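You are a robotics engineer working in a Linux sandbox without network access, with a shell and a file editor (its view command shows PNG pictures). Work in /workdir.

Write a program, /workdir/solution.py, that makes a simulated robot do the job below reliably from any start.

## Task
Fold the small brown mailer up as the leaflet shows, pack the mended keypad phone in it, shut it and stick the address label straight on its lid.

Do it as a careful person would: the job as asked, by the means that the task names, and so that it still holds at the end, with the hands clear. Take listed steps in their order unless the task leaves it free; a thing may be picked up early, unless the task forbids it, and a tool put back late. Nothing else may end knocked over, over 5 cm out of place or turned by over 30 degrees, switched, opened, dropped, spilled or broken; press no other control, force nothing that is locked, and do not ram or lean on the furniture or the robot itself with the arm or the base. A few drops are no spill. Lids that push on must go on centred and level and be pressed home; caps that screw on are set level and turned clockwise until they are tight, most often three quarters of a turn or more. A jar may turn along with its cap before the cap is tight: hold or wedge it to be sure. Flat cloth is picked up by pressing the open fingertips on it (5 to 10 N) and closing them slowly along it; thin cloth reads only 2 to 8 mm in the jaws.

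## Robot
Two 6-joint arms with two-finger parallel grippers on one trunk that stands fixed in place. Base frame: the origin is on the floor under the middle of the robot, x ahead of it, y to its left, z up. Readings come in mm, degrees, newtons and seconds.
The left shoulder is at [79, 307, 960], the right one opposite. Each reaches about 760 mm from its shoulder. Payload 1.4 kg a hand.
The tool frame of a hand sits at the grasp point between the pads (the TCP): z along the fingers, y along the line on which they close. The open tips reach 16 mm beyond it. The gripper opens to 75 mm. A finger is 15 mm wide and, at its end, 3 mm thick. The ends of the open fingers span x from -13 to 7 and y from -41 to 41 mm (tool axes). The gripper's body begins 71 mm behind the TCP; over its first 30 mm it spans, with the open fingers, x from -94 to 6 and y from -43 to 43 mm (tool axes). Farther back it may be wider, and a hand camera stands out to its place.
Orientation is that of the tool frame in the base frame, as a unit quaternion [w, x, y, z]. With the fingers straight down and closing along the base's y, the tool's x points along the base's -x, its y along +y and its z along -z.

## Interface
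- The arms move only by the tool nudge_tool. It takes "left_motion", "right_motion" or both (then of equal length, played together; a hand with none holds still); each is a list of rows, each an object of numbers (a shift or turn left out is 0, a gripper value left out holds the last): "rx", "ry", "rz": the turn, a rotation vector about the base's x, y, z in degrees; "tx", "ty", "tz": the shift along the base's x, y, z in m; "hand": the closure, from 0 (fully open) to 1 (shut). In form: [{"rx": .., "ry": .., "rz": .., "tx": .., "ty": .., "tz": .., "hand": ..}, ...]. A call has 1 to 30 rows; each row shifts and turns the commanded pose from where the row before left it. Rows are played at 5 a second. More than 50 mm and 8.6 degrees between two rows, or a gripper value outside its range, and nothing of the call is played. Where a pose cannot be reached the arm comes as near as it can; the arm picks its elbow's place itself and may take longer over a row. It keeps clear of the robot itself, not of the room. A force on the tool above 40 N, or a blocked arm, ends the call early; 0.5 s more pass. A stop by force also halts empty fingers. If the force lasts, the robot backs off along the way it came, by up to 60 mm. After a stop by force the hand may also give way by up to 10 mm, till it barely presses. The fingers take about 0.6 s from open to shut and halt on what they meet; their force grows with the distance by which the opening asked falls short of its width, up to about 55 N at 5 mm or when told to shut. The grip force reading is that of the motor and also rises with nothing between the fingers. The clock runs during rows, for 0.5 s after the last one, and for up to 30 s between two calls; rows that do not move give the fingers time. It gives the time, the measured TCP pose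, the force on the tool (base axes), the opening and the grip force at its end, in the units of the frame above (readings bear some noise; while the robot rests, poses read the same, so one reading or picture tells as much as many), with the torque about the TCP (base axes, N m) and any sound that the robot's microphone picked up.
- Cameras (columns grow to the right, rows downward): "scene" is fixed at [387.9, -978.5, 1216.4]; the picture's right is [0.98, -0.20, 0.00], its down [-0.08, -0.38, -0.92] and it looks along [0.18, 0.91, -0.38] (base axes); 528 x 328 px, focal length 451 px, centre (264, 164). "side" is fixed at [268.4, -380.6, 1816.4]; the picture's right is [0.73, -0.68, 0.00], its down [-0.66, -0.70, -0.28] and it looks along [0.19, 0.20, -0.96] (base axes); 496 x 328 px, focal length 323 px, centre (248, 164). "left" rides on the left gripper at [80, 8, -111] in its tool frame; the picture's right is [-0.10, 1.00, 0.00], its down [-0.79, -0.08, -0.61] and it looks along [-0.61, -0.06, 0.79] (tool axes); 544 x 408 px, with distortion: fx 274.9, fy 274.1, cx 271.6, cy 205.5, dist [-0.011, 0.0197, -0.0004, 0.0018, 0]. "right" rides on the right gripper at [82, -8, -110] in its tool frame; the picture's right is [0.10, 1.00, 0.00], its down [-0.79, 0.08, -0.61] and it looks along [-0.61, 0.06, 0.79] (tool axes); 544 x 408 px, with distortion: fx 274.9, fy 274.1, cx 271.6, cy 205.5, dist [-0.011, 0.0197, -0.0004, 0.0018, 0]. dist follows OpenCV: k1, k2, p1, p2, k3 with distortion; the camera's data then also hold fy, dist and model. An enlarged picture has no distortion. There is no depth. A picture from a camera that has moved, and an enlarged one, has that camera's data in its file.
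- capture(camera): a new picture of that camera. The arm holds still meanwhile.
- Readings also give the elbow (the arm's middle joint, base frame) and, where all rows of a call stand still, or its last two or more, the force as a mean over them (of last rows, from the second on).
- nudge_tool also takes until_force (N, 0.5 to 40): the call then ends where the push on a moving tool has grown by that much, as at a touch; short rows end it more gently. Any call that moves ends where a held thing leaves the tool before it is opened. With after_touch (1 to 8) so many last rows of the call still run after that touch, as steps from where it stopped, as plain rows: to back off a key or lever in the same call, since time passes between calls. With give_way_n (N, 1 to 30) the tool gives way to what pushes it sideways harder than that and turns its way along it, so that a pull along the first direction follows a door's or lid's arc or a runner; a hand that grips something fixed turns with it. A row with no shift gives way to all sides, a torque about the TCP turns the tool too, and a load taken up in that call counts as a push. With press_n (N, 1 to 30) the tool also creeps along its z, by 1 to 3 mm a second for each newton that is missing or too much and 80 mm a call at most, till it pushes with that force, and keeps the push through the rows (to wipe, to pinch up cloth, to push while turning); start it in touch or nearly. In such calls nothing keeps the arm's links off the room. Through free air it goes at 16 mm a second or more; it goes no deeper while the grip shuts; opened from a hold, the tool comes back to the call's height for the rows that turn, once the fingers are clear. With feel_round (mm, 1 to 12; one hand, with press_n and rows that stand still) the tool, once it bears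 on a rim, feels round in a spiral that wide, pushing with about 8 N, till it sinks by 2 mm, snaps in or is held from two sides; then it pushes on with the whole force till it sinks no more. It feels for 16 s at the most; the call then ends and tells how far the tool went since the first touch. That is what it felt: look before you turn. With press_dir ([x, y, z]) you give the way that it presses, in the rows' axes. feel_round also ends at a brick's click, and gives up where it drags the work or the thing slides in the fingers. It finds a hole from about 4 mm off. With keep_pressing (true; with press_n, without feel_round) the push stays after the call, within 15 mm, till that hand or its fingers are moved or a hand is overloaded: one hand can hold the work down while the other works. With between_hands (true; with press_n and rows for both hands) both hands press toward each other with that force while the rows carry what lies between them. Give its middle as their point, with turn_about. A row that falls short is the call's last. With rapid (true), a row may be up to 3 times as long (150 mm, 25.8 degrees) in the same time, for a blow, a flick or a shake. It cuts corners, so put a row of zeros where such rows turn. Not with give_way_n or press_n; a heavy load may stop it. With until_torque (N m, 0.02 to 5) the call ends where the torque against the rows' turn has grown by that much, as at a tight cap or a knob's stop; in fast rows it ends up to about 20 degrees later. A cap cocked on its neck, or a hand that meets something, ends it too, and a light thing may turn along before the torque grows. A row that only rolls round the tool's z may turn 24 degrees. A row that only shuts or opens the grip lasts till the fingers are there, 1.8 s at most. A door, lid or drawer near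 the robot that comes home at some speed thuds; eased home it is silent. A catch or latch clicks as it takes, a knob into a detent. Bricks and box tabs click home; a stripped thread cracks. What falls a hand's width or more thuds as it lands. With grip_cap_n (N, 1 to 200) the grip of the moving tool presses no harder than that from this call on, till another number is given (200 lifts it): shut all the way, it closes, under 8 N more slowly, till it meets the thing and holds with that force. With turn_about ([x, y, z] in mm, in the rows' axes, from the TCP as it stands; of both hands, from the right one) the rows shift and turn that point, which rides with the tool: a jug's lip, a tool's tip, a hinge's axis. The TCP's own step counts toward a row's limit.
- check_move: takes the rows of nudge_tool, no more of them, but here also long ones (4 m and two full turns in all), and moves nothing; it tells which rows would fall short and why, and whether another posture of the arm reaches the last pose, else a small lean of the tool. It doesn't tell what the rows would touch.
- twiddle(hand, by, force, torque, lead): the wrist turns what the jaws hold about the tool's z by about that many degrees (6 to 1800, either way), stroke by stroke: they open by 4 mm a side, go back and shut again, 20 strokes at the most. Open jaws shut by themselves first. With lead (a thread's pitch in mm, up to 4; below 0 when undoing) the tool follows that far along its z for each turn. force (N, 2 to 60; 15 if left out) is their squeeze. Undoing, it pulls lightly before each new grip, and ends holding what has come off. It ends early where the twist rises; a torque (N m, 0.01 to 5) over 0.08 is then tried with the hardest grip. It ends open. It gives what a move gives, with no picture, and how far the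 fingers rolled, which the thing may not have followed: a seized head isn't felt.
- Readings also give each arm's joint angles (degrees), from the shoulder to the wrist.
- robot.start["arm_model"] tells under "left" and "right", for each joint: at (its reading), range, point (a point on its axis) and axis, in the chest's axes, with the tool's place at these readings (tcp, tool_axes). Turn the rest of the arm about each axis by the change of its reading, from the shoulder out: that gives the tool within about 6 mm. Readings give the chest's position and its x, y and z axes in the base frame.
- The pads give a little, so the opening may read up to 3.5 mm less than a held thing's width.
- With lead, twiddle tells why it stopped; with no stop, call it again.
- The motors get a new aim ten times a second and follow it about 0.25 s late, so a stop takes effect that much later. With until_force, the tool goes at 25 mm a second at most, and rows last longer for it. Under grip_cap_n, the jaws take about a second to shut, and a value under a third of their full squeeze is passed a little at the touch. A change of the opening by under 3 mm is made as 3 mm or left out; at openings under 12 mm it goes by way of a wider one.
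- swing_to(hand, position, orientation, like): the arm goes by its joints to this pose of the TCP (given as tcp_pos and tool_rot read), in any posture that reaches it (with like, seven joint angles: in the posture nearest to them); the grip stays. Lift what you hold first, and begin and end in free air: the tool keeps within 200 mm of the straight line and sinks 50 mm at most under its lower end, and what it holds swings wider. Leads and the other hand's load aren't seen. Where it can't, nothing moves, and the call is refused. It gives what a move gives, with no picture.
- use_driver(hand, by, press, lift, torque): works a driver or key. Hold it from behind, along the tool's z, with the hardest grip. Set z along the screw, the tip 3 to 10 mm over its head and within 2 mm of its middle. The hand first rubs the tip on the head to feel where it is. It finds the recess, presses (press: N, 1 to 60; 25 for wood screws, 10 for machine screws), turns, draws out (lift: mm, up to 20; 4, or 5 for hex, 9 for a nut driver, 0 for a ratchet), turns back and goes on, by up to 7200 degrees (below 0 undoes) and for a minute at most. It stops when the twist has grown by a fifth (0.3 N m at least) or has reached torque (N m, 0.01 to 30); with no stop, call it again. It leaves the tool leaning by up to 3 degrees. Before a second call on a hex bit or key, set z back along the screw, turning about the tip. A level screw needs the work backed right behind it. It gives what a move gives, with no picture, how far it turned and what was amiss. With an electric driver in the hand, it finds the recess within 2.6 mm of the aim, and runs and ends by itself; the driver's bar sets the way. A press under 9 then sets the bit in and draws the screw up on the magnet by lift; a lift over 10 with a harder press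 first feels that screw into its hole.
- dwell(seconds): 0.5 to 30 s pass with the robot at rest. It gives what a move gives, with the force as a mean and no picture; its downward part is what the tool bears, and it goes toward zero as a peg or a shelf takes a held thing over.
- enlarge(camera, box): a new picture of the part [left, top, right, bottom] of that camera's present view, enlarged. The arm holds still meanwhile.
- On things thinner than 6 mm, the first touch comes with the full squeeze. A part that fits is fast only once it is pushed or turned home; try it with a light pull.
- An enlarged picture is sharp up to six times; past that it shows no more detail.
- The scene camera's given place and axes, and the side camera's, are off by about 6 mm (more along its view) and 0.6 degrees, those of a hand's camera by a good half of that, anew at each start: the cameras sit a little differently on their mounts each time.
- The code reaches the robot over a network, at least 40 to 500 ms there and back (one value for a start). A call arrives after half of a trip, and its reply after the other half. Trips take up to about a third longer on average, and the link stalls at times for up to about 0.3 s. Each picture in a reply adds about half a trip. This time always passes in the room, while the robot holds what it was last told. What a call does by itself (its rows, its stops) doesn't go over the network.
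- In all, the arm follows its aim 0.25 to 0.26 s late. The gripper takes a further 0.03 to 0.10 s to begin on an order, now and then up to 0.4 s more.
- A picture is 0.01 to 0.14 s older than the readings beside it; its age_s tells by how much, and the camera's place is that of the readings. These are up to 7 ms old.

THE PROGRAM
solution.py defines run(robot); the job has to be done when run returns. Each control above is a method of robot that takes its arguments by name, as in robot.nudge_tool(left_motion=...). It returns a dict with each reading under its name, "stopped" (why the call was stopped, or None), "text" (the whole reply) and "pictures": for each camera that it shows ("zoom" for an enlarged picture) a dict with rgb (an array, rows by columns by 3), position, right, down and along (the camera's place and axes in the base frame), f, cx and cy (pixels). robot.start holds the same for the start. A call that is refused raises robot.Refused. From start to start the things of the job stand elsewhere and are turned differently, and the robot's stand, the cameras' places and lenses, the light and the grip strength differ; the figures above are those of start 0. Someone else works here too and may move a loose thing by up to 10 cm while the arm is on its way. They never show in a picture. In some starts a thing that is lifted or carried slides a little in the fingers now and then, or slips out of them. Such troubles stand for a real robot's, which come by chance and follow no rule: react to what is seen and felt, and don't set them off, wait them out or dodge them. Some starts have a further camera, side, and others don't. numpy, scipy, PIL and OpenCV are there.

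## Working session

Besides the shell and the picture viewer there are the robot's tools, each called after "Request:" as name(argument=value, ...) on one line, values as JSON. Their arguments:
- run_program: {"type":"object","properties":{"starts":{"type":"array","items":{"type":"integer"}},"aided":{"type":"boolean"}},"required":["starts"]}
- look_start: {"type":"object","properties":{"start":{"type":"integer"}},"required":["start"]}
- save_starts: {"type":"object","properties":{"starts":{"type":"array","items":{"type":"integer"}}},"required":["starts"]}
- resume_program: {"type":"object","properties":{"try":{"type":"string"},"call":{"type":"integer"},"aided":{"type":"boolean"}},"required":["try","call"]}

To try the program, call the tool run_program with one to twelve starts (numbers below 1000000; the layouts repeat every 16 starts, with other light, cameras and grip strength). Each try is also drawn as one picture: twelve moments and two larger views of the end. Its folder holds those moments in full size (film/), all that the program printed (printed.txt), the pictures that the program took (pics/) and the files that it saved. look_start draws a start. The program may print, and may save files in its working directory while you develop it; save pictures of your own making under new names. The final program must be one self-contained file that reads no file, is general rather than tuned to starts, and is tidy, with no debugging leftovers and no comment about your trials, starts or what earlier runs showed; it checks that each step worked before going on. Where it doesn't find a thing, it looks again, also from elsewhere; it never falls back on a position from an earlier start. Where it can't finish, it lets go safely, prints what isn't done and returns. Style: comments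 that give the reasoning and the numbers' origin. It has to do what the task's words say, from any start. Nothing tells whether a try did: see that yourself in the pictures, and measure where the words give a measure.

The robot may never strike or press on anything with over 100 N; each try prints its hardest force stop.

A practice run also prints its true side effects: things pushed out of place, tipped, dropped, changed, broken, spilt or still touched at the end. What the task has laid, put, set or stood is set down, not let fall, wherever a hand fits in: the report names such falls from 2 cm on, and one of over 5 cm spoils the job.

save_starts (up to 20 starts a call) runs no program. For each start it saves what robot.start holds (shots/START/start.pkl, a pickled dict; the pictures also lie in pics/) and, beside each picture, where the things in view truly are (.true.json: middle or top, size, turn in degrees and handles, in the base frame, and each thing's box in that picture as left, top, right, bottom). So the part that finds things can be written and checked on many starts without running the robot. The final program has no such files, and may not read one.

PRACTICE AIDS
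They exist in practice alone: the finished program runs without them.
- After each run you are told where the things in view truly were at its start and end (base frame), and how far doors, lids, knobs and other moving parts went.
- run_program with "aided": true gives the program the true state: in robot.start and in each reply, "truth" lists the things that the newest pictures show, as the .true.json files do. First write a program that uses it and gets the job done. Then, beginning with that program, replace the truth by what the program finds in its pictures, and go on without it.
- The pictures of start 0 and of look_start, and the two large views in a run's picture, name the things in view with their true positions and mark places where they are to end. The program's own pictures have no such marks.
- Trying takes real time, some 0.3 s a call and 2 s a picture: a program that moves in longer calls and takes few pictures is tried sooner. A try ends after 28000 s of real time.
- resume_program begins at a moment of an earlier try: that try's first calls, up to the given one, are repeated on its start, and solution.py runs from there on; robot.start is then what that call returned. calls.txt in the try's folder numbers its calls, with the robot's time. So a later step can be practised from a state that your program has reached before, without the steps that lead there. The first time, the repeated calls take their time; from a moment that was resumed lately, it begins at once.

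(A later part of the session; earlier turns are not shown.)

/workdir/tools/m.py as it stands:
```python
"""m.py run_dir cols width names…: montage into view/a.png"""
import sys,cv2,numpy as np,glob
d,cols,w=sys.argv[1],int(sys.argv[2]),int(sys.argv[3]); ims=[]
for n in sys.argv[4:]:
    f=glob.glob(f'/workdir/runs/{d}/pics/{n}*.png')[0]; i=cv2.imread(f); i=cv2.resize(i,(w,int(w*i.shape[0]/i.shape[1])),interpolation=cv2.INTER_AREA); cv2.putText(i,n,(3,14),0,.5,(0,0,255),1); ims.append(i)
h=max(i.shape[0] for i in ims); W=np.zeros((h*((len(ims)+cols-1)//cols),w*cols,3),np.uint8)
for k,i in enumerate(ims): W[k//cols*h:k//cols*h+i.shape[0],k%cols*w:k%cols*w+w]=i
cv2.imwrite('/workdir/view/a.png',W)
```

```bash
cd /workdir && for s in 4 6 8 11; do echo "== $s"; python3 tools/log.py 076 $s | grep -v "pinch [A-Za-z]*: ([-0-9. ]*) [A-Za-z=0-9 ]*$" | cut -c1-230; done
```

```text
== 4
 bench 290.0 396.0 [722 -18.6 -94 ] phone [619.2 295.2 -39 ] label [508.1 -252.3 -120.7];
@45 pinch Lin: station [458.5 98.7 -96 ] 7.0 -> (0.0, ([410, 10, -88])) 1; way 24; (424 25 -90.) 
@144 lift_front: (425 15 -89.) front=42
@163 prop_back: (428 8 -88.) back=42 front=32
@186 raise_back 122: (425 5 -89.) back=71
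@206 raise_front: (426 5 -89.) front=83
@229 raise_back 152: (418 10 -105.) Rbear=-4 Rwing=-8 back=84
@255 fold_ear 1 back: (418 11 -105.) Rbear=84 back=77
@274 fold_ear 1 front: (433 16 -95.) Rfear=10
@297 fold_ear 1 front: (433 16 -95.) Rfear=81
@315 fold_ear -1 back: (432 15 -95.) Lbear=86
@333 fold_ear -1 front: (432 15 -95.) Lfear=86
@352 lift_side -1: (432 15 -95.) Lout=42
@378 roll_side -1: !left the tool; !click; (431 13 -97.) Lbear=89 Lfear=89 Lin=99 Lout=90 Ltop=80 Rbear=77 Rfear=74 back=89 front=88
@421 lift_side 1: (432 12 -96.) Rfear=83 Rout=42
@447 roll_side 1: !left the tool; !click; (433 12 -96.) Rbear=90 Rfear=90 Rin=99 Rout=90 Rtop=80
@488 pack: (424 -8 -104.) 
@504 fold_wing 1: station [423.6 -8.3 -104 ] 8.0 -> (0.0, ([410, 10, -88])) 1; way 60; (418 10 -87.) 
@515 fold_wing 1: (417 8 -88.) Rwing=80
@533 fold_wing -1: (419 13 -88.) Lwing=82
@551 fold_tuck: (422 12 -88.) lid=-4 tuck=56
@569 shut_lid: !left the tool; (415 9 -86.) Lwing=88 Rin=86 Rtop=94 Rwing=88 lid=72 tuck=101
@610 shut_lid: (415 6 -85.) lid=91 tuck=90
@645 stick_label: close-up [-4.3 0.8 3.4 0 0 -0.1]; in hand [-0.6 -0.8 2.1 -0.2 -0.2 -0.1] 0.86; (415 6 -85.) lid=70 tuck=101 END #683 t1185 wall1250 cpu49;
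== 6
 bench 322.0 348.0 [774 51.3 -88 ] phone [527.7 272.4 -12.2] label [608.6 -239.8 -68.2];
@45 pinch Lin: plan pinch left phone -8; station [471.7 54.6 -85.8] 23.0 -> (0.0, ([410, 10, -88])) 1; move phone [522 310 0]; (472 54 -86.) 
@61 pinch Lin: station [471.7 53.6 -85.8] 9.0 -> (0.0, ([410, 10, -88])) 1; way 28; (424 19 -89.) 
@160 prop_back: (430 17 -91.) back=42 front=24
@183 raise_back 122: (427 9 -94.) back=71
@203 raise_front: (429 11 -94.) front=46
@226 raise_front: (429 11 -94.) front=82
@247 raise_back 152: (405 9 -84.) back=80
@267 fold_ear 1 back: (404 10 -84.) Rbear=83
@286 fold_ear 1 front: (413 17 -79.) Rfear=8
@311 fold_ear 1 front: (411 18 -79.) Rfear=85 front=76
@330 fold_ear -1 back: (411 18 -79.) Lbear=82
@349 fold_ear -1 front: (429 7 -93.) Lfear=103 front=66
@371 lift_side -1: (429 6 -93.) Lout=40
@397 roll_side -1: !left the tool; !click; (424 4 -95.) Lbear=89 Lfear=89 Lin=99 Lout=90 Ltop=80 back=89 front=88
@439 lift_side 1: (423 4 -95.) Rout=42
@465 roll_side 1: !left the tool; !click; (423 4 -95.) Rbear=90 Rfear=90 Rin=100 Rout=90 Rtop=79
@508 pack: (420 4 -95.) 
@524 fold_wing 1: (419 3 -96.) Rwing=82
@542 fold_wing -1: (422 9 -96.) Lwing=82
@560 fold_tuck: (428 8 -94.) tuck=52
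@578 shut_lid: !left the tool; (338 52 -54.) lid=11 tuck=93
@620 shut_lid: station [337.7 52.2 -53.8] 74.0 -> (0.0, ([410, 10, -88])) 1; way 23; (361 -6 -57.) tuck=75
@631 shut_lid: station [360.9 -5.8 -56.8] 46.0 -> (0.0, ([410, 10, -88])) 1; way 21; route left other arm -39; (355 -4 -56.) lid=15
@643 shut_lid: station [354.9 -3.8 -55.8] 53.0 -> (0.0, ([410, 10, -88])) 1; way 20; route left other arm -35; (355 -4 -56.) 
@655 shut_lid: station [354.9 -3.8 -55.8] 53.0 -> (0.0, ([410, 10, -88])) 1; way 20; route left other arm -36; (354 -2 -57.)  END #667 t1136 wall1290 cpu53;
== 8
 bench 330.0 404.0 [810 6.6 -86 ] phone [432.6 331 23.1] label [486.9 -278.6 -108.3];
@45 pinch Lin: station [485.3 112.7 -97.7] 14.0 -> (0.0, ([430, 10, -88])) 1; move phone [395 325 60]; (485 113 -98.) 
@61 pinch Lin: station [485.3 112.7 -97.7] 14.0 -> (0.0, ([430, 10, -88])) 1; way 27; (445 28 -90.) 
@104 pinch Lin: !left the tool; (446 21 -90.) Lin=23
@205 lift_front: (450 23 -90.) front=39
@223 prop_back: (456 21 -87.) back=42 front=29
@247 raise_back 122: (454 19 -87.) back=71
@267 raise_front: (454 19 -87.) Lfear=-5 Rfear=-5 front=84
@291 raise_back 152: !limit at 44 N; FAILED stopped in row 9 (right hand): the force on the tool passed its limit at 44 N (the readings are from af; (435 -4 -83.) 
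@307 raise_back 152: (426 -5 -80.) back=82
@331 fold_ear 1 back: (426 -5 -80.) Rbear=80 Rwing=53
@350 fold_ear 1 front: (436 6 -73.) Rfear=14
@374 fold_ear 1 front: (437 9 -72.) Rfear=18 END #395 t658 wall604 cpu28;
== 11
 bench 278.0 392.0 [734 64.7 -92 ] phone [469.7 309.6 -43.9] label [546.1 -249.3 -71.4];
@45 pinch Lin: station [430.9 61.3 -173 ] inf -> (0.0, ([410, 10, -88])) 1; way 21; (429 55 -120.) 
@61 pinch Lin: station [428.7 55.4 -120 ] 14.0 -> (0.0, ([410, 10, -88])) 1; move phone [463 325 30]; (429 55 -120.) 
@77 pinch Lin: station [428.7 55.4 -120 ] 14.0 -> (0.0, ([410, 10, -88])) 1; way 39; (419 25 -95.) 
@204 lift_front: (426 24 -93.) front=42
@223 prop_back: (430 13 -92.) back=42 front=32
@246 raise_back 122: (426 7 -94.) back=71
@266 raise_front: (427 7 -94.) front=84
@291 raise_back 152: (407 10 -87.) back=82
@311 fold_ear 1 back: (407 10 -86.) Rbear=82
@330 fold_ear 1 front: (408 10 -86.) Rfear=82 front=81
@349 fold_ear -1 back: (408 10 -86.) Lbear=82
@368 fold_ear -1 front: (408 10 -86.) Lfear=86
@387 lift_side -1: (408 9 -86.) Lout=42
@413 roll_side -1: !left the tool; !left forearm leant; (291 56 -144.) Lbear=87 Lin=117 Lout=66 Rbear=71 Rwing=-59 back=89 front=84
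@462 roll_side -1: station [290.7 55.9 -144 ] inf -> (0.0, ([410, 10, -88])) 1; way 21; !upper arm leant; !left the tool; !thud; (231 88 -77.) 
@477 roll_side -1: station [231.3 88 -77 ] inf -> (0.0, ([410, 10, -88])) 1; way 32; plan shove left trunk -23; plan shove right trunk -23; FAILED neither hand can slide the mailer; (231 88 -77.) 
@486 roll_side -1: station [231.3 88 -77 ] inf -> (0.0, ([410, 10, -88])) 1; way 32; plan shove left trunk -23; plan shove right trunk -23; FAILED neither hand can slide the mailer; (231 88 -77.) 
@493 roll_side -1: station [231.3 88 -77 ] inf -> (0.0, ([410, 10, -88])) 1; way 32; plan shove left trunk -23; plan shove right trunk -23; FAILED neither hand can slide the mailer; (231 88 -77.)  END #502 t963 wall919 cpu40;
```

```bash
cd /workdir && python3 tools/log.py 076 4 229 297 v | grep -v "plan viewpoint" | uniq | awk '!s[$0]++' ; python3 tools/log.py 076 8 291 374 v | grep -v "plan viewpoint" | awk '!s[$0]++'
```

```text
@229 raise_back 152:
  plan __init__ left [69 1 -16 61 -5 -2] Lwing 3 Lbear 3 reach 4
  plan plan_hold right [134 -22 45 91 0] Rfear 4 Rin 4 Rwing 5
  follow 81.8>75.2(1.1N e7 p14) 97.8>94.7(4.1N e3 p14) 114>105(5.7N e7 p19) 130>116(8.0N e11 p21) 130>119(9.9N e8 p20) 146>140(12.5N e5 p19) 152>141(14.1N e10 p19) 152>141(16.0N e9 p18) 152>141(16.0N e9 p18) 152>143(16.0N e8 p19) 152>143(16.0N e8 p19) 152>143(16.0N e8 p18)
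  ~ followed 417 2 -90. Lbear=-12 Rbear=-10 Rwing=-11
  => (418 10 -105.) Rbear=-4 Rwing=-8 back=84
@255 fold_ear 1 back:
  plan __init__ right [45 29 88 32 27 63] Rbear 10 Rwing 11 lid 13
  plan plan_hold left [39 5 35 49 0] front 10 lid 11 tuck 11
  follow 25.8>17.4(0.8N e4 p8) 63.8>76.2(2.0N e-8 p1) 102>103(0.4N e-1 p2) 140>144(0.5N e-2 p3) 144>141(0.0N e2 p1)
  ~ followed 407 9 -105. Rbear=141 back=77
  => (418 11 -105.) Rbear=84 back=77
@274 fold_ear 1 front:
  plan __init__ right [19 5 38 19 9 28] Rfear 10 Rbear 10 trunk 11
  plan plan_hold left [34 0 33 71 0] tuck 10 front 11 other arm 12
  follow 29.1>8.15(0.8N e14 p5) 67.1>5.25(2.5N e31 p25) 67.1>42.9(4.0N e18 p3) 105>54.5(5.0N e34 p14) 105>54.5(5.0N e35 p15) 105>54.5(5.0N e35 p15) 105>54.5(5.0N e35 p14) 105>54.5(5.0N e35 p14) 105>54.5(5.0N e35 p14)
  ~ followed 425 16 -96. Rfear=20 front=97
  => (433 16 -95.) Rfear=10
@297 fold_ear 1 front:
  plan __init__ right [23 5 30 25 7 41] Rbear 10 Rwing 12 Rfear 12
  plan plan_hold left [28 -2 34 75 0] front 10 other arm 11 tuck 13
  follow 39.5>38.2(0.8N e2 p1) 77.5>79.7(1.4N e-1 p1) 116>124(1.4N e-6 p1) 144>141(0.2N e3 p2)
  ~ followed 422 15 -95. Rfear=138
  => (433 16 -95.) Rfear=81
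@291 raise_back 152:
  plan __init__ left [74 5 2 61 9 7] Lwing 2 reach 9 Lbear 12
  plan plan_hold right [135 -22 46 76 0] Rwing 2 Rfear 2 label 2
  plan plan_hold right [135 -22 46 76 0] Rwing 2 Rfear 2 label 2 !limit at 44 N;
  FAILED stopped in row 9 (right hand): the force on the tool passed its limit at 44 N (the readings are from after the stop); the commanded pose is now the measured one
  => (435 -4 -83.) 
@307 raise_back 152:
  plan __init__ left [66 -6 -3 60 -3 1] Lwing 2 Lbear 5 lid 15
  plan plan_hold right [130 -22 47 77 0] Rwing 0 label 0 Rfear 0
  route right label -4 hold
  follow 83>83.6(1.1N e-1 p4) 99>99.9(1.4N e-1 p4) 115>118(1.7N e-3 p4) 131>131(1.6N e-0 p3) 147>141(2.3N e5 p2) 152>143(3.8N e8 p2) 152>144(5.8N e8 p2) 152>144(7.7N e8 p2) 152>146(9.6N e6 p1) 152>149(11.0N e3 p2)
  ~ followed 424 -10 -81. Lbear=-6 Rbear=-6 Rwing=-10 back=140
  => (426 -5 -80.) back=82
@331 fold_ear 1 back:
  plan __init__ right [30 10 9 40 38 30] Rwing 0 feeder 0 Rin 3
  plan plan_hold left [18 -1 26 70 0] tuck 10 front 11 lid 13
  follow 29.8>28.9(0.8N e1 p2) 67.8>52(1.3N e11 p1) 106>107(3.5N e-0 p2) 144>165(3.7N e-14 p20) 144>150(1.2N e-4 p8)
  ~ followed 423 -12 -81. Rbear=142 Rwing=53 back=66
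  => (426 -5 -80.) Rbear=80 Rwing=53
@350 fold_ear 1 front:
  plan __init__ right [17 15 61 22 7 75] Rfear 10 Rwing 11 front 11
  plan plan_hold left [39 -4 37 80 0] Lin 7 tuck 7 other arm 7
  follow 24.7>13.7(0.8N e5 p5) 62.7>16.6(2.0N e23 p18) 62.7>16.6(3.8N e23 p17) 62.7>49.1(5.0N e9 p3) 101>49.1(5.0N e27 p19) 101>49.1(5.0N e26 p20) 101>49.1(5.0N e26 p20) 101>49.1(5.0N e26 p21) 101>49.1(5.0N e26 p20) 101>49.1(5.0N e26 p20)
  ~ followed 434 -2 -74. Rfear=28 back=66 front=95
  => (436 6 -73.) Rfear=14
@374 fold_ear 1 front:
  plan __init__ right [14 13 71 23 10 61] front 8 Rwing 9 Rfear 9
  plan plan_hold left [40 4 36 76 0] other arm 9 Lin 9 tuck 10
  follow 44.3>22.4(0.8N e14 p6) 82.3>14.3(2.7N e29 p30) 82.3>14.3(4.6N e30 p31) 82.3>14.3(5.0N e30 p30) 82.3>14.3(5.0N e29 p30) 82.3>14.3(5.0N e29 p29) 82.3>17(5.0N e29 p29)
  ~ followed 434 -1 -74. Rfear=35 back=66 front=96
  => (437 9 -72.) Rfear=18
  END #395 t658 wall604 cpu28
```

```bash
cd /workdir && cat > tools/pk.py <<'EOF'
"""pk.py run start first last [cols width] : montage of the zoom peeks taken between two calls"""
import sys,glob,re,os
run,S,a,b=sys.argv[1],sys.argv[2],int(sys.argv[3]),int(sys.argv[4]); d=f'{run}_start{S}'
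calls=[l.split() for l in open(f'/workdir/runs/{d}/calls.txt')]; shots=[(int(c[0]),c[3]) for c in calls if c[3] in('capture','enlarge')]
files=sorted([f for f in os.listdir(f'/workdir/runs/{d}/pics') if f.endswith('.png') and not f.startswith('000')],key=lambda f:int(f.split('_')[0]))
shots=shots[-len(files):]; kinds=os.environ.get('K','enlarge')
sel=[(c,f[:-4]) for (c,k),f in zip(shots,files) if a<=c<=b and k in kinds]; print(sel)
os.system(f"python3 /workdir/tools/m.py {d} {' '.join(sys.argv[5:7]) or '3 420'} "+' '.join(f for c,f in sel))
EOF
python3 tools/pk.py 076 4 225 297
```

```text
[(228, '266_zoom'), (247, '286_zoom'), (254, '294_zoom'), (266, '307_zoom'), (273, '315_zoom'), (289, '332_zoom'), (296, '339_zoom')]
```

View /workdir/view/a.png

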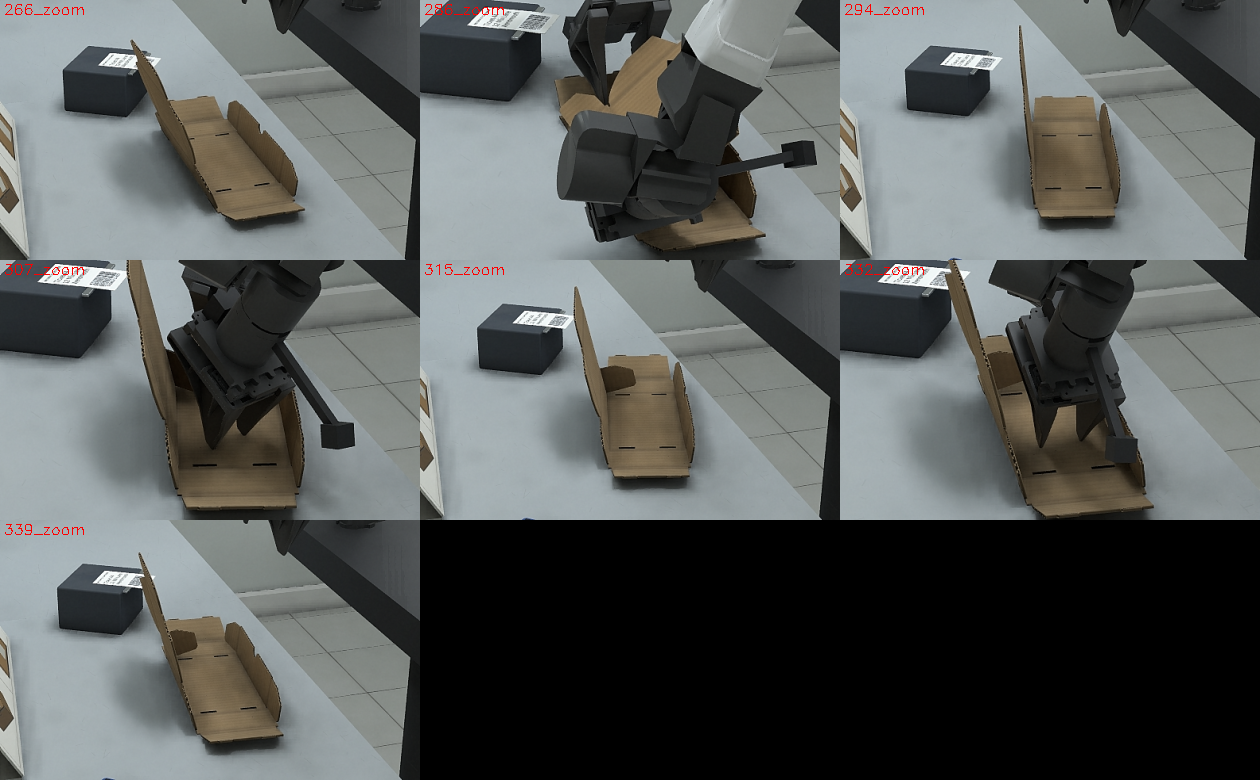

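```bash
cd /workdir && python3 tools/log.py 076 11 413 413 v | grep -v "plan viewpoint" | awk '!s[$0]++' ; python3 tools/log.py 076 6 578 578 v | grep -v "plan viewpoint" | awk '!s[$0]++';  python3 tools/log.py 076 4 569 660 v | grep -v "plan viewpoint" | awk '!s[$0]++'; grep -h " label {" runs/076_start4/verbose.txt; python3 tools/pk.py 076 11 413 455 4 340
```

```text
@413 roll_side -1:
  plan __init__ left [12 -1 30] tuck 10 lid 10 Lwing 10
  plan __init__ right [43 5 -80] Rwing 8 Rin 8 Rfear 8
  press lag [-2.5 2.1 6.6] -1.146733183623951
  ~ held 404 13 -86. back=78 front=88 !left the tool;
  guide 1.0:F0,0 e0,0 w0 | 1.5:F1,-0 e-0,-1 w-0 | 2.0:F1,-0 e-0,-2 w0 | 3.0:F1,-0 e4,-2 w1 | 3.5:F2,-1 e1,-7 w-0 | 4.0:F3,-2 e-3,-9 w-1 | 5.0:F3,-3 e-0,-9 w-1 | 5.5:F4,-4 e-0,-7 w-0 | 6.0:F5,-5 e-1,-4 w-1
  ~ guided 404 13 -86. Lbear=90 Lfear=90 Lin=104 Lout=90 Ltop=24 back=79 front=88
  ~ upright 404 13 -86. Lbear=90 Lfear=90 Lin=123 Lout=90 Ltop=38 Rfear=85 back=79 front=88
  squeezed 8.2 [-90.2 7.7 19.7]
  ~ squeezed 404 13 -86. Lbear=90 Lfear=90 Lin=123 Lout=91 Ltop=56 Rfear=85 front=89
  roll 6 5.5 600 10.1 [-91.9 7.5 20.4]
  roll 10 8.6 668 11.8 [-91.9 7.9 20.8]
  roll 14 12.3 884 13.9 [-92.6 7.8 20.7]
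  roll 18 16.3 1133 16.0 [-93.4 7.8 20.6]
  roll 22 20.6 1392 18.6 [-94.5 7.6 20.1]
  ~ rolled 404 13 -86. Lbear=90 Lfear=90 Lin=111 Lout=91 Ltop=69 Rfear=86 front=89
  roll 26 24.8 1603 21.1 [-95.3 7.6 19.9]
  ~ rolled 404 13 -86. Lbear=90 Lfear=90 Lin=110 Lout=91 Ltop=70 Rfear=85 front=89
  roll 30 28.6 1786 23.6 [-96 7.5 19.6]
  ~ rolled 404 13 -86. Lbear=90 Lfear=90 Lin=109 Lout=91 Ltop=71 Rfear=85 front=89
  roll 34 32.9 1997 26.6 [-97.1 7 19 ]
  ~ rolled 404 13 -86. Lbear=90 Lfear=90 Lin=108 Lout=91 Ltop=73 Rfear=85 front=89
  roll 38 36.7 2164 28.7 [-97 7.2 20.3]
  ~ rolled 404 13 -86. Lbear=90 Lfear=90 Lin=106 Lout=91 Ltop=74 Rfear=85 front=89 !left forearm leant;
  => (291 56 -144.) Lbear=87 Lin=117 Lout=66 Rbear=71 Rwing=-59 back=89 front=84
@578 shut_lid:
  plan __init__ left [21 1] reach 10 lid 15 tuck 17
  guide 2.0:F0,-2 e-1,0 w-0 | 3.0:F-0,-2 e3,-4 w-0 | 4.0:F0,-3 e6,-7 w-0 | 4.0:F1,-4 e4,-2 w-0 | 5.0:F1,-4 e-8,6 w1 | 5.0:F0,-3 e0,5 w-1 | 5.0:F0,-2 e2,4 w-1
  ~ guided 409 11 -94. tuck=147 !left the tool;
  swung [-5.6 -1 -2.2] 23.0
  ~ swung 404 12 -94. back=92 lid=12 tuck=152
  swung [-4.6 1.4 2.4] 23.0
  ~ swung 404 12 -94. back=92 lid=32 tuck=152
  swung [-2.3 1.3 6 ] 23.2
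  ~ swung 404 12 -94. Lwing=87 Rwing=87 back=92 lid=58 tuck=151
  ~ home 1 406 7 -93. back=92 lid=37 tuck=149
  ~ home 2 405 7 -93. back=92 lid=31 tuck=142
  ~ home 3 405 7 -93. back=92 lid=28 tuck=131
  ~ home 4 405 7 -93. back=92 lid=35 tuck=123
  ~ home 5 405 7 -93. back=92 lid=37 tuck=127
  ~ home 6 405 7 -93. Lwing=85 Rwing=85 back=92 lid=40 tuck=131
  => (338 52 -54.) lid=11 tuck=93
@569 shut_lid:
  plan __init__ left [19 -1] reach 10 lid 15 front 16
  guide 2.0:F0,-2 e-2,-1 w1 | 3.0:F-0,-2 e-0,-5 w1 | 4.0:F-0,-3 e6,-6 w0 | 4.0:F0,-4 e3,-3 w0 | 5.0:F0,-4 e-9,-4 w0 | 5.0:F-0,-5 e-7,-3 w0 | 5.0:F-0,-5 e-5,-1 w1
  ~ guided 411 11 -88. back=92 lid=11 tuck=136 !left the tool;
  swung [-0.8 1.2 4 ] 23.8
  ~ swung 401 10 -89. back=92 lid=22 tuck=144
  swung [-1.3 9.2 15 ] 24.1
  ~ swung 401 10 -89. back=92 lid=33 tuck=148
  swung [-1.3 25.8 45.2] 25.1
  ~ swung 401 10 -89. Lwing=85 Rin=85 Rtop=95 back=92 lid=38 tuck=170
  ~ home 1 410 6 -86. Lwing=88 Rin=86 Rtop=94 Rwing=88 back=92 lid=69 tuck=136
  ~ home 2 410 6 -86. Lwing=88 Rin=86 Rtop=94 Rwing=88 back=92 lid=69 tuck=119
  ~ home 3 409 6 -86. Lwing=88 Rin=86 Rtop=94 Rwing=88 back=92 lid=71 tuck=102
  ~ home 4 405 8 -86. Lwing=88 Rin=86 Rtop=94 Rwing=88 back=92 lid=80 tuck=98
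  ~ home 5 405 8 -86. Lwing=89 Rin=86 Rtop=94 Rwing=89 back=92 lid=91 tuck=95
  ~ home 6 405 8 -86. Lwing=89 Rin=86 Rtop=94 Rwing=89 back=92 lid=91 tuck=95
  => (415 9 -86.) Lwing=88 Rin=86 Rtop=94 Rwing=88 lid=72 tuck=101
@610 shut_lid:
  plan __init__ left [14 -5] reach 9 front 16 lid 17
  guide 2.0:F0,-2 e-2,7 w0 | 2.0:F-0,-1 e3,1 w0 | 3.0:F0,-1 e1,2 w-0 | 4.0:F0,-0 e-1,4 w0 | 5.0:F0,0 e-1,2 w-0
  ~ guided 404 8 -86. 
  swung [-5.3 -7.3 -14 ] 24.8
  ~ swung 404 8 -86. 
  swung [-8.3 -12 -13.5] 24.8
  ~ swung 404 8 -86. lid=79 tuck=98
  swung [-3.9 -5.3 -1.1] 24.4
  ~ swung 406 7 -85. lid=91 tuck=92
  ~ home 1 407 5 -85. lid=90 tuck=92
  ~ home 2 406 6 -85. lid=80 tuck=98
  ~ home 3 406 6 -85. lid=80 tuck=98
  ~ home 4 404 5 -85. lid=86 tuck=93
  ~ home 5 404 5 -85. lid=91 tuck=93
  ~ home 6 404 5 -85. lid=91 tuck=93
  => (415 6 -85.) lid=91 tuck=90
@645 stick_label:
  plan stick_label right [57 0 0] tuck 9 feeder 9 front 10
  plan stick_label left [0 20 25 -5 60] back 16 Lin 17 Lwing 17
  label [503.8 -251.6 -120.8 816.6] 0.84 0.98 1
  close-up [-4.3 0.8 3.4 0 0 -0.1]
  ~ gripped 404 5 -85. 
  ~ peeled 404 5 -85. 
  in hand [-0.6 -0.8 2.1 -0.2 -0.2 -0.1] 0.86
  ~ over 404 5 -85. 
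  ~ laid 405 5 -85. 
  ~ let go 404 5 -85. 
  plan dab left [10] reach 12 tuck 13 back 17
  ~ dabbed 404 5 -85. 
  => (415 6 -85.) lid=70 tuck=101
  END #683 t1185 wall1250 cpu49
   ~ gripped #652 [404.   5. -85.] label {'centre': [498.0, -252.0, 823.0], 'yaw': -121.0, 'tilt': 0} True 0.7
   ~ peeled #654 [404.   5. -85.] label {'centre': [495.0, -252.0, 892.0], 'yaw': -120.0, 'tilt': 40} True 0.7
   ~ over #659 [404.   5. -85.] label {'centre': [417.0, -10.0, 822.0], 'yaw': -84.0, 'tilt': 40} True 0.7
   ~ laid #661 [405.   5. -85.] label {'centre': [411.0, -10.0, 802.0], 'yaw': -85.0, 'tilt': 3} True 0.7
   ~ let go #667 [404.   5. -85.] label {'centre': [408.0, -10.0, 790.0], 'yaw': -85.0, 'tilt': 3} True 13.9
   ~ dabbed #677 [404.   5. -85.] label {'centre': [407.0, -10.0, 789.0], 'yaw': -85.0, 'tilt': 2} True 0.0
[(418, '470_zoom'), (430, '482_zoom'), (433, '486_zoom'), (437, '490_zoom'), (443, '496_zoom'), (445, '498_zoom'), (447, '500_zoom'), (449, '502_zoom'), (451, '504_zoom')]
```

View /workdir/view/a.png

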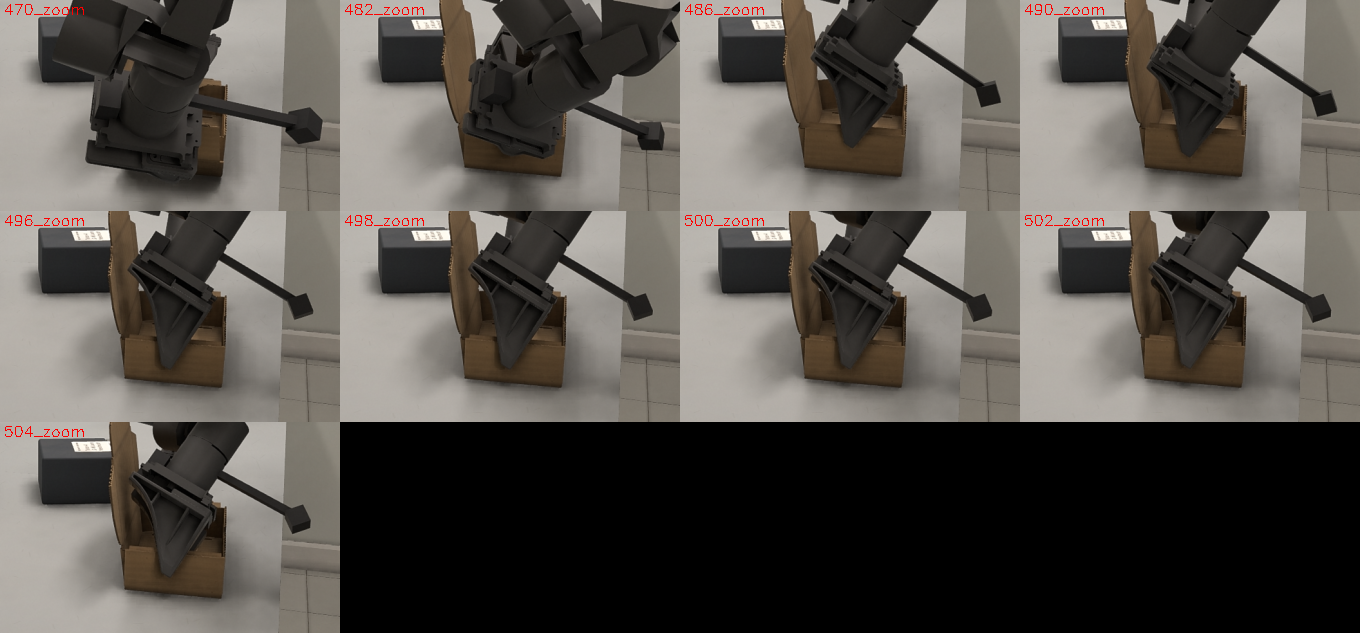

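```bash
cd /workdir; wc -l src/*; cat src/90_job.py src/88_stations.py
```

```text
   171 src/10_geometry.py
    67 src/20_card.py
   257 src/30_arm.py
   164 src/40_room.py
    92 src/45_moves.py
   175 src/50_views.py
   126 src/55_things.py
    99 src/70_survey.py
   149 src/75_pushing.py
   332 src/80_folding.py
   150 src/85_finishing.py
   107 src/86_label.py
   152 src/88_stations.py
   121 src/90_job.py
  2162 total


# ---------------------------------------------------------------------------------------------------- the job
ESSENTIAL = ("prop_back", "lift_side", "roll_side", "pack", "shut_lid")  # what follows makes no sense without these


class Job(Stager):
    def __init__(self, robot):
        super().__init__(robot)
        self.tries, self.slides, self.packed, self.labelled = Counter(), Counter(), False, False

    def to_do(self):
        """The steps that the mailer still needs, in order: method, arguments and most tries."""
        a = self.angles
        if not (self.latched(-1) or self.latched(1)):
            if a["back"] < 22:
                for name in ("Lin", "Rin", "front"):
                    if a[name] < (20 if name == "front" else 17):
                        yield "pinch", (name,), 7
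                if a["front"] < 30:
                    yield "lift_front", (), 4
                yield "prop_back", (), 4
            ears = [a[letter + ear] for letter in "LR" for ear in ("fear", "bear")]
            if max(ears) < 45:
                if a["back"] < 55:
                    yield "raise_back", (122,), 3
                if a["front"] < 78:  # while the lid still leans back, out of the holding hand's way
                    yield "raise_front", (), 3
                if a["back"] < 79:
                    yield "raise_back", (152,), 3
        for side in (1, -1):
            for wall in ("back", "front"):
                if a[LETTER[side] + wall[0] + "ear"] < 70 and not self.latched(side):
                    yield "fold_ear", (side, wall), 3
        for side in (-1, 1):
            if not self.latched(side):
                if a[LETTER[side] + "wing"] > 14:
                    yield "flatten_wing", (side,), 3
                if self.flap(side) < 16:
                    yield "pinch", (LETTER[side] + "in",), 10
                if a[LETTER[side] + "out"] < 25:
                    yield "lift_side", (side,), 4
                yield "roll_side", (side,), 5
        if not self.packed:
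            yield "pack", (), 4
        if not self.shut():
            for side in (1, -1):
                if a[LETTER[side] + "wing"] < 68:
                    yield "fold_wing", (side,), 3
            if a["tuck"] < 42:
                yield "fold_tuck", (), 3
            yield "shut_lid", (), 5
        if not self.labelled:
            yield "stick_label", (), 4

    def advance(self):
        """Does one thing toward the first step that is open. False if none is left that may be tried."""
        for name, arguments, most in self.to_do():
            if self.tries[name, arguments] < most:
                break
            if name in ESSENTIAL:
                return False
        else:
            return False

        def step():
            return getattr(self, name)(*arguments)

        dev_log(">>", name, *arguments)  #DEV
        goal = self.station(step) if self.slides[name, arguments] < 6 else None
        if goal is not None:
            self.slides[name, arguments] += 1
            spot = None if self.packed else self.phone_place(self.way(goal, ["phone"])[0])
            if spot is not None:
                dev_log("  move phone", xy_yaw(spot))  #DEV
                list(self.carry_phone(spot))
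                self.note_phone(spot)
                return True
            way, leeway = self.way(goal)
            dev_log("  way", round(leeway))  #DEV
            if leeway > -5 and np.linalg.norm((way[-1] - way[0]) * (1, 1, 3)) > 15:
                self.slide(way)
                return True
        self.tries[name, arguments] += 1
        list(step())
        self.packed |= name == "pack"
        self.labelled |= name == "stick_label"
        return True

    def withdraw(self):
        """After a step that went wrong: no more load, fingers open, hands up."""
        for arm in self.arms.values():
            if arm.pose()[2, 3] < TABLE + 215:
                try:
                    self.go(arm, [arm.pose()] * 2, min(OPEN, arm.width + 20), rest=0)
                    self.via(arm, [shift(arm.goal, 35 * EZ - 30 * arm.goal[:3, 2])], step=12, rest=0)
                except Failed:
                    continue

    def finish(self):
        while True:
            dev_checkpoint(self)  #DEV
            try:
                if not self.advance():
                    return
            except Failed as failure:
                dev_log("  FAILED", failure)  #DEV
                self.withdraw()
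            try:
                self.look()
            except Failed as failure:
                dev_log("  LOOK FAILED", failure)  #DEV
                self.withdraw()
                self.look()


def run(robot):
    job = Job(robot)
    job.survey()
    job.park()
    job.finish()


# ---------------------------------------------------------------------------------------------------- making room
SLIDE_N, SLIDE_MU = 6, 0.4
HOME = np.array([410, 10, -88])  # x, y and yaw of the mailer that suit both arms in nearly all steps
RIMS = {name: edge_samples(panel.outline.points, 25)[0] for name, panel in PANELS.items()}
WORK_AREA = Outline(mirrored([(150, -115), (250, -65), (250, 170), (110, 260)]))  # where the hands come low


def spread_out(points, places, z):
    """The points of a thing at each of many places (x, y, yaw)."""
    return points @ np.swapaxes(turned("ZX", places[..., 2], 0), -1, -2) + lifted(places[..., None, :2], z)


class Stager(Labeller):
    """Moves the mailer to where the next step has room, and the phone out of the way."""

    def leeway(self, places, ignore=()):
        """The mm that the mailer has to spare at places (x, y, yaw): to other things, and before it tips off the bench."""
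        points = np.vstack([apply(F, RIMS[name]) for name, F in frames(self.angles).items()])
        points = spread_out(points, places, TABLE + CARD)
        gaps = [block_gap(points, block).min(-1) + 12 * (name == "trunk")
                for name, block in self.blocks.items() if name not in ignore]
        return np.min(gaps + [places[..., 0] - self.near - 60, self.left - 90 - places[..., 1]], 0)

    def way(self, goal, ignore=()):
        """The best of many ways to slide the mailer to a place, each through two others; and its leeway."""
        rng, start, middle = np.random.default_rng(0), xy_yaw(self.M), np.array([0, 45, 0])

        def moved(places, sign):  # the blank needs least room when it turns about its middle
            return places + sign * (turned("ZX", places[..., 2], 0) @ middle)

        turn = wrap(goal[2] - start[2])
        ends = [moved(np.array([start, (*goal[:2], start[2] + t)]), 1) for t in (turn, turn - 360 * np.sign(turn))[:1 + (abs(turn) > 100)]]
        keys = np.repeat([np.linspace(*pair, 4) for pair in ends], 150, 0)
        keys[:, 1:3] += rng.normal(0, (45, 60, abs(turn) / 5), (len(keys), 2, 3)) * (np.arange(len(keys)) % 150 / 100)[:, None, None]
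        t = np.linspace(0, 1, 7)[1:, None]
        ways = moved((keys[:, :-1, None] * (1 - t) + keys[:, 1:, None] * t).reshape(len(keys), -1, 3), -1)
        allowance = max(0, 15 - self.leeway(start, ignore)) * np.linspace(1, -1, ways.shape[1]).clip(0)  # to get out of a tight spot
        leeway = (self.leeway(ways, ignore) + allowance).min(1)
        lengths = np.linalg.norm(np.diff(keys, axis=1) * (1, 1, 2), axis=-1).sum(1)
        k = np.argmax(np.minimum(leeway, 20) - lengths / 40)
        return np.vstack([start, ways[k]]), leeway[k]

    def slide(self, way):
        """Moves the mailer along the first part of a way, as far as the hands can turn with it."""
        way = way[:max(2, np.sum(np.maximum.accumulate(np.abs(way[:, 2] - way[0, 2])) < 80))]
        places = np.array([self.M] + [T for a, b in zip(way, way[1:]) for T in line(level(*a), level(*b), 10, 4)])
        sampled = np.linspace(0, len(places) - 1, 4).astype(int)
        (self.shove if self.angles["front"] > 65 and not self.shut() else self.drag)(places, sampled, [self.angles] + [{}] * 3)
        self.M = places[-1]

    def drag(self, places, sampled, states):
        """Drags the mailer under the fingertips of both hands. It only turns along if they are far apart."""
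        grid = ground_grid((0, 70), (180, 160), 0, 20).reshape(-1, 3)
        spots = np.vstack([grid[PANELS[name].outline.distance(grid) < -12] for name, F in frames(self.angles).items() if F[2, 2] > cos(5)])
        if self.shut():
            spots = lifted(rectangle(144, 30), LID_TOP)
        tips, middle = (np.stack([apply(T, points) for T in places], -2) for points in (spots, (0, 35, 0)))
        tips = tips[((tips[..., 0] > self.near + 20) & (tips[..., 1] < self.left - 20)).all(1)]  # over the bench
        paths, ways = {}, {}
        for side, arm in self.arms.items():
            grips = place(AHEAD @ hand_tilt(side, 28, 60), tips)
            spare = self.spare(arm, grips[:, sampled], 0, states)
            outward = (side * (middle - tips)[..., 1]).min(1)
            k = np.argmax(np.minimum(outward, 130) + 8 * np.minimum(spare, 3))
            dev_log("  foothold", apply(inv(self.M), tips[k, 0]), round(spare[k]), round(outward[k]))  #DEV
            if spare[k] < -12:
                raise Failed(f"no room for the {arm.name} hand to slide the mailer")
            paths[arm], ways[arm] = grips[k], unit(np.diff(tips[k], axis=0))
        for arm, path in paths.items():
            self.hold(Hold(arm, inv(self.M) @ path[0], 0, SLIDE_N))
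        self.together({arm: (list(path[1:]), 0, SLIDE_N * (SLIDE_MU * ways[arm] - EZ)) for arm, path in paths.items()})
        dev_log("  slid", xy_yaw(places[-1]), "tip lag", *[apply(arm.goal, TIP) - apply(arm.pose(), TIP) for arm in paths], verbose=True)  #DEV
        self.together({arm: ([arm.pose()] * 2, 0, [-SLIDE_N / 2 * EZ, 0 * EZ]) for arm in paths}, rest=0)
        for arm in paths:
            self.unhold(arm)

    def shove(self, places, sampled, states):
        """Takes the mailer by its upright front wall, beside the thumb notch, with the hand that has more room."""
        front, plans = min(self.angles["front"], 90), []
        for side, arm in self.arms.items():
            def make(x):
                grip = place(turned("XYZ", 90 - front, side * x[:, 0], side * 90) @ UPRIGHT, self.spot("front", side * 38, -80, -CARD / 2, {}))
                return inv(self.M) @ places[sampled] @ grip[:, None]

            self.cramp = side * places[:, 1, 3].mean() / 50
            try:
                grip = self.best(arm, make, [12], [22], 30, states, ["front"])[0][0]
                plans.append((self.cramp, side, grip))
            except Failed:
                continue
        if not plans:
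            raise Failed("neither hand can slide the mailer")
        _, side, grip = min(plans)
        arm, grips = self.arms[side], places @ grip
        self.travel(arm, shift(grips[0], 50 * EZ), 30, cap=20, rest=0)
        self.via(arm, [grips[0]], step=12, free=True)
        self.stay(arm, 7, 0, rest=0)
        self.go(arm, list(grips[1:]), rest=2)
        self.stay(arm, 3, 30, rest=0)
        self.via(arm, [shift(grips[-1], 50 * EZ)], step=12, rest=0)

    def rate(self, step, place, ignore=()):
        """The room that a step would lack with the mailer at a place."""
        here, blocks, self.M, self.cramp = self.M, self.blocks, level(*place), 0
        self.blocks = {name: block for name, block in blocks.items() if name not in ignore}
        try:
            next(step())
            return self.cramp
        except Failed:
            return np.inf
        finally:
            self.M, self.blocks = here, blocks

    def station(self, step):
        """A place where the step has clearly more room than it has here, or None."""
        def awkward(p, ignore=()):  # near HOME the steps have margins that the model of the hands does not show
            astray = np.linalg.norm([p[0] - HOME[0], wrap(p[2] - HOME[2]) * 2.5])
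            return (max(0, astray - 25) / 4 + max(0, 8 - self.leeway(p, ignore)) + self.rate(step, p, ignore)
                    if astray < 130 else np.inf)

        here = xy_yaw(self.M)
        cramp = awkward(here)
        if cramp <= 4:
            return None
        places = HOME + np.stack(np.meshgrid(range(-140, 81, 20), range(-120, 181, 30), range(-24, 25, 12)), -1).reshape(-1, 3)
        cost = np.linalg.norm((places - HOME) * (1, 0.4, 2), axis=1) + 8 * np.maximum(0, 25 - self.leeway(places, ["phone"]))
        best, tried = (cramp - 4, None), []
        for p in places[np.argsort(cost)]:
            if best[0] <= 2 or len(tried) == 14:
                break
            if all(np.linalg.norm((p - q) * (1, 0.7, 2)) > 38 for q in tried):
                tried.append(p)
                best = min(best, (awkward(p, ["phone"]), p), key=lambda pair: pair[0])
        dev_log("  station", here, np.round(cramp), "->", best, len(tried))  #DEV
        return best[1]

    def phone_place(self, way):
        """Where to put the phone so that it is clear of the mailer's way and of the hands' work; None if it is."""
        grid = np.meshgrid(np.arange(self.near + 35, 640, 15), np.arange(-50, self.left - 30, 15), range(0, 360, 30))
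        places = np.vstack([xy_yaw(self.phone), np.stack(grid, -1).reshape(-1, 3)])
        rim = spread_out(edge_samples(rectangle(*PHONE[:2]), 16)[0], places, TABLE + 8)
        clear = np.min([WORK_AREA.distance(apply(inv(level(*way[-1])), rim)) + 10]
                       + [BLANK_SHAPE.distance(apply(inv(level(*p)), rim)) - 10 for p in way], 0).min(1)
        # The open fingers need 20 mm beside the phone, and the gripper's body 50 beside anything tall.
        gaps = [block_gap(rim, block).min(1) - 40 for name, block in self.blocks.items() if name != "phone"]
        grips = place(turned("ZX", places[:, 2], 0) @ hand_turn(-1, (5, 0, 90)), lifted(places[:, :2], TABLE))
        gaps += [rim[..., 0].min(1) - self.near + 5, self.left - rim[..., 1].max(1) + 5, 3 * (posture(self.arms[-1], grips)[0] - 6)]
        score = np.minimum(np.min([clear] + gaps, 0), 20) - np.linalg.norm(places - places[0], axis=1) / 60
        dev_log("  phone clear", round(clear[0]), places[score.argmax()], round(score.max()), verbose=True)  #DEV
        return level(*places[score.argmax()], TABLE) if clear[0] < min(5, score.max() - 5) else None
```

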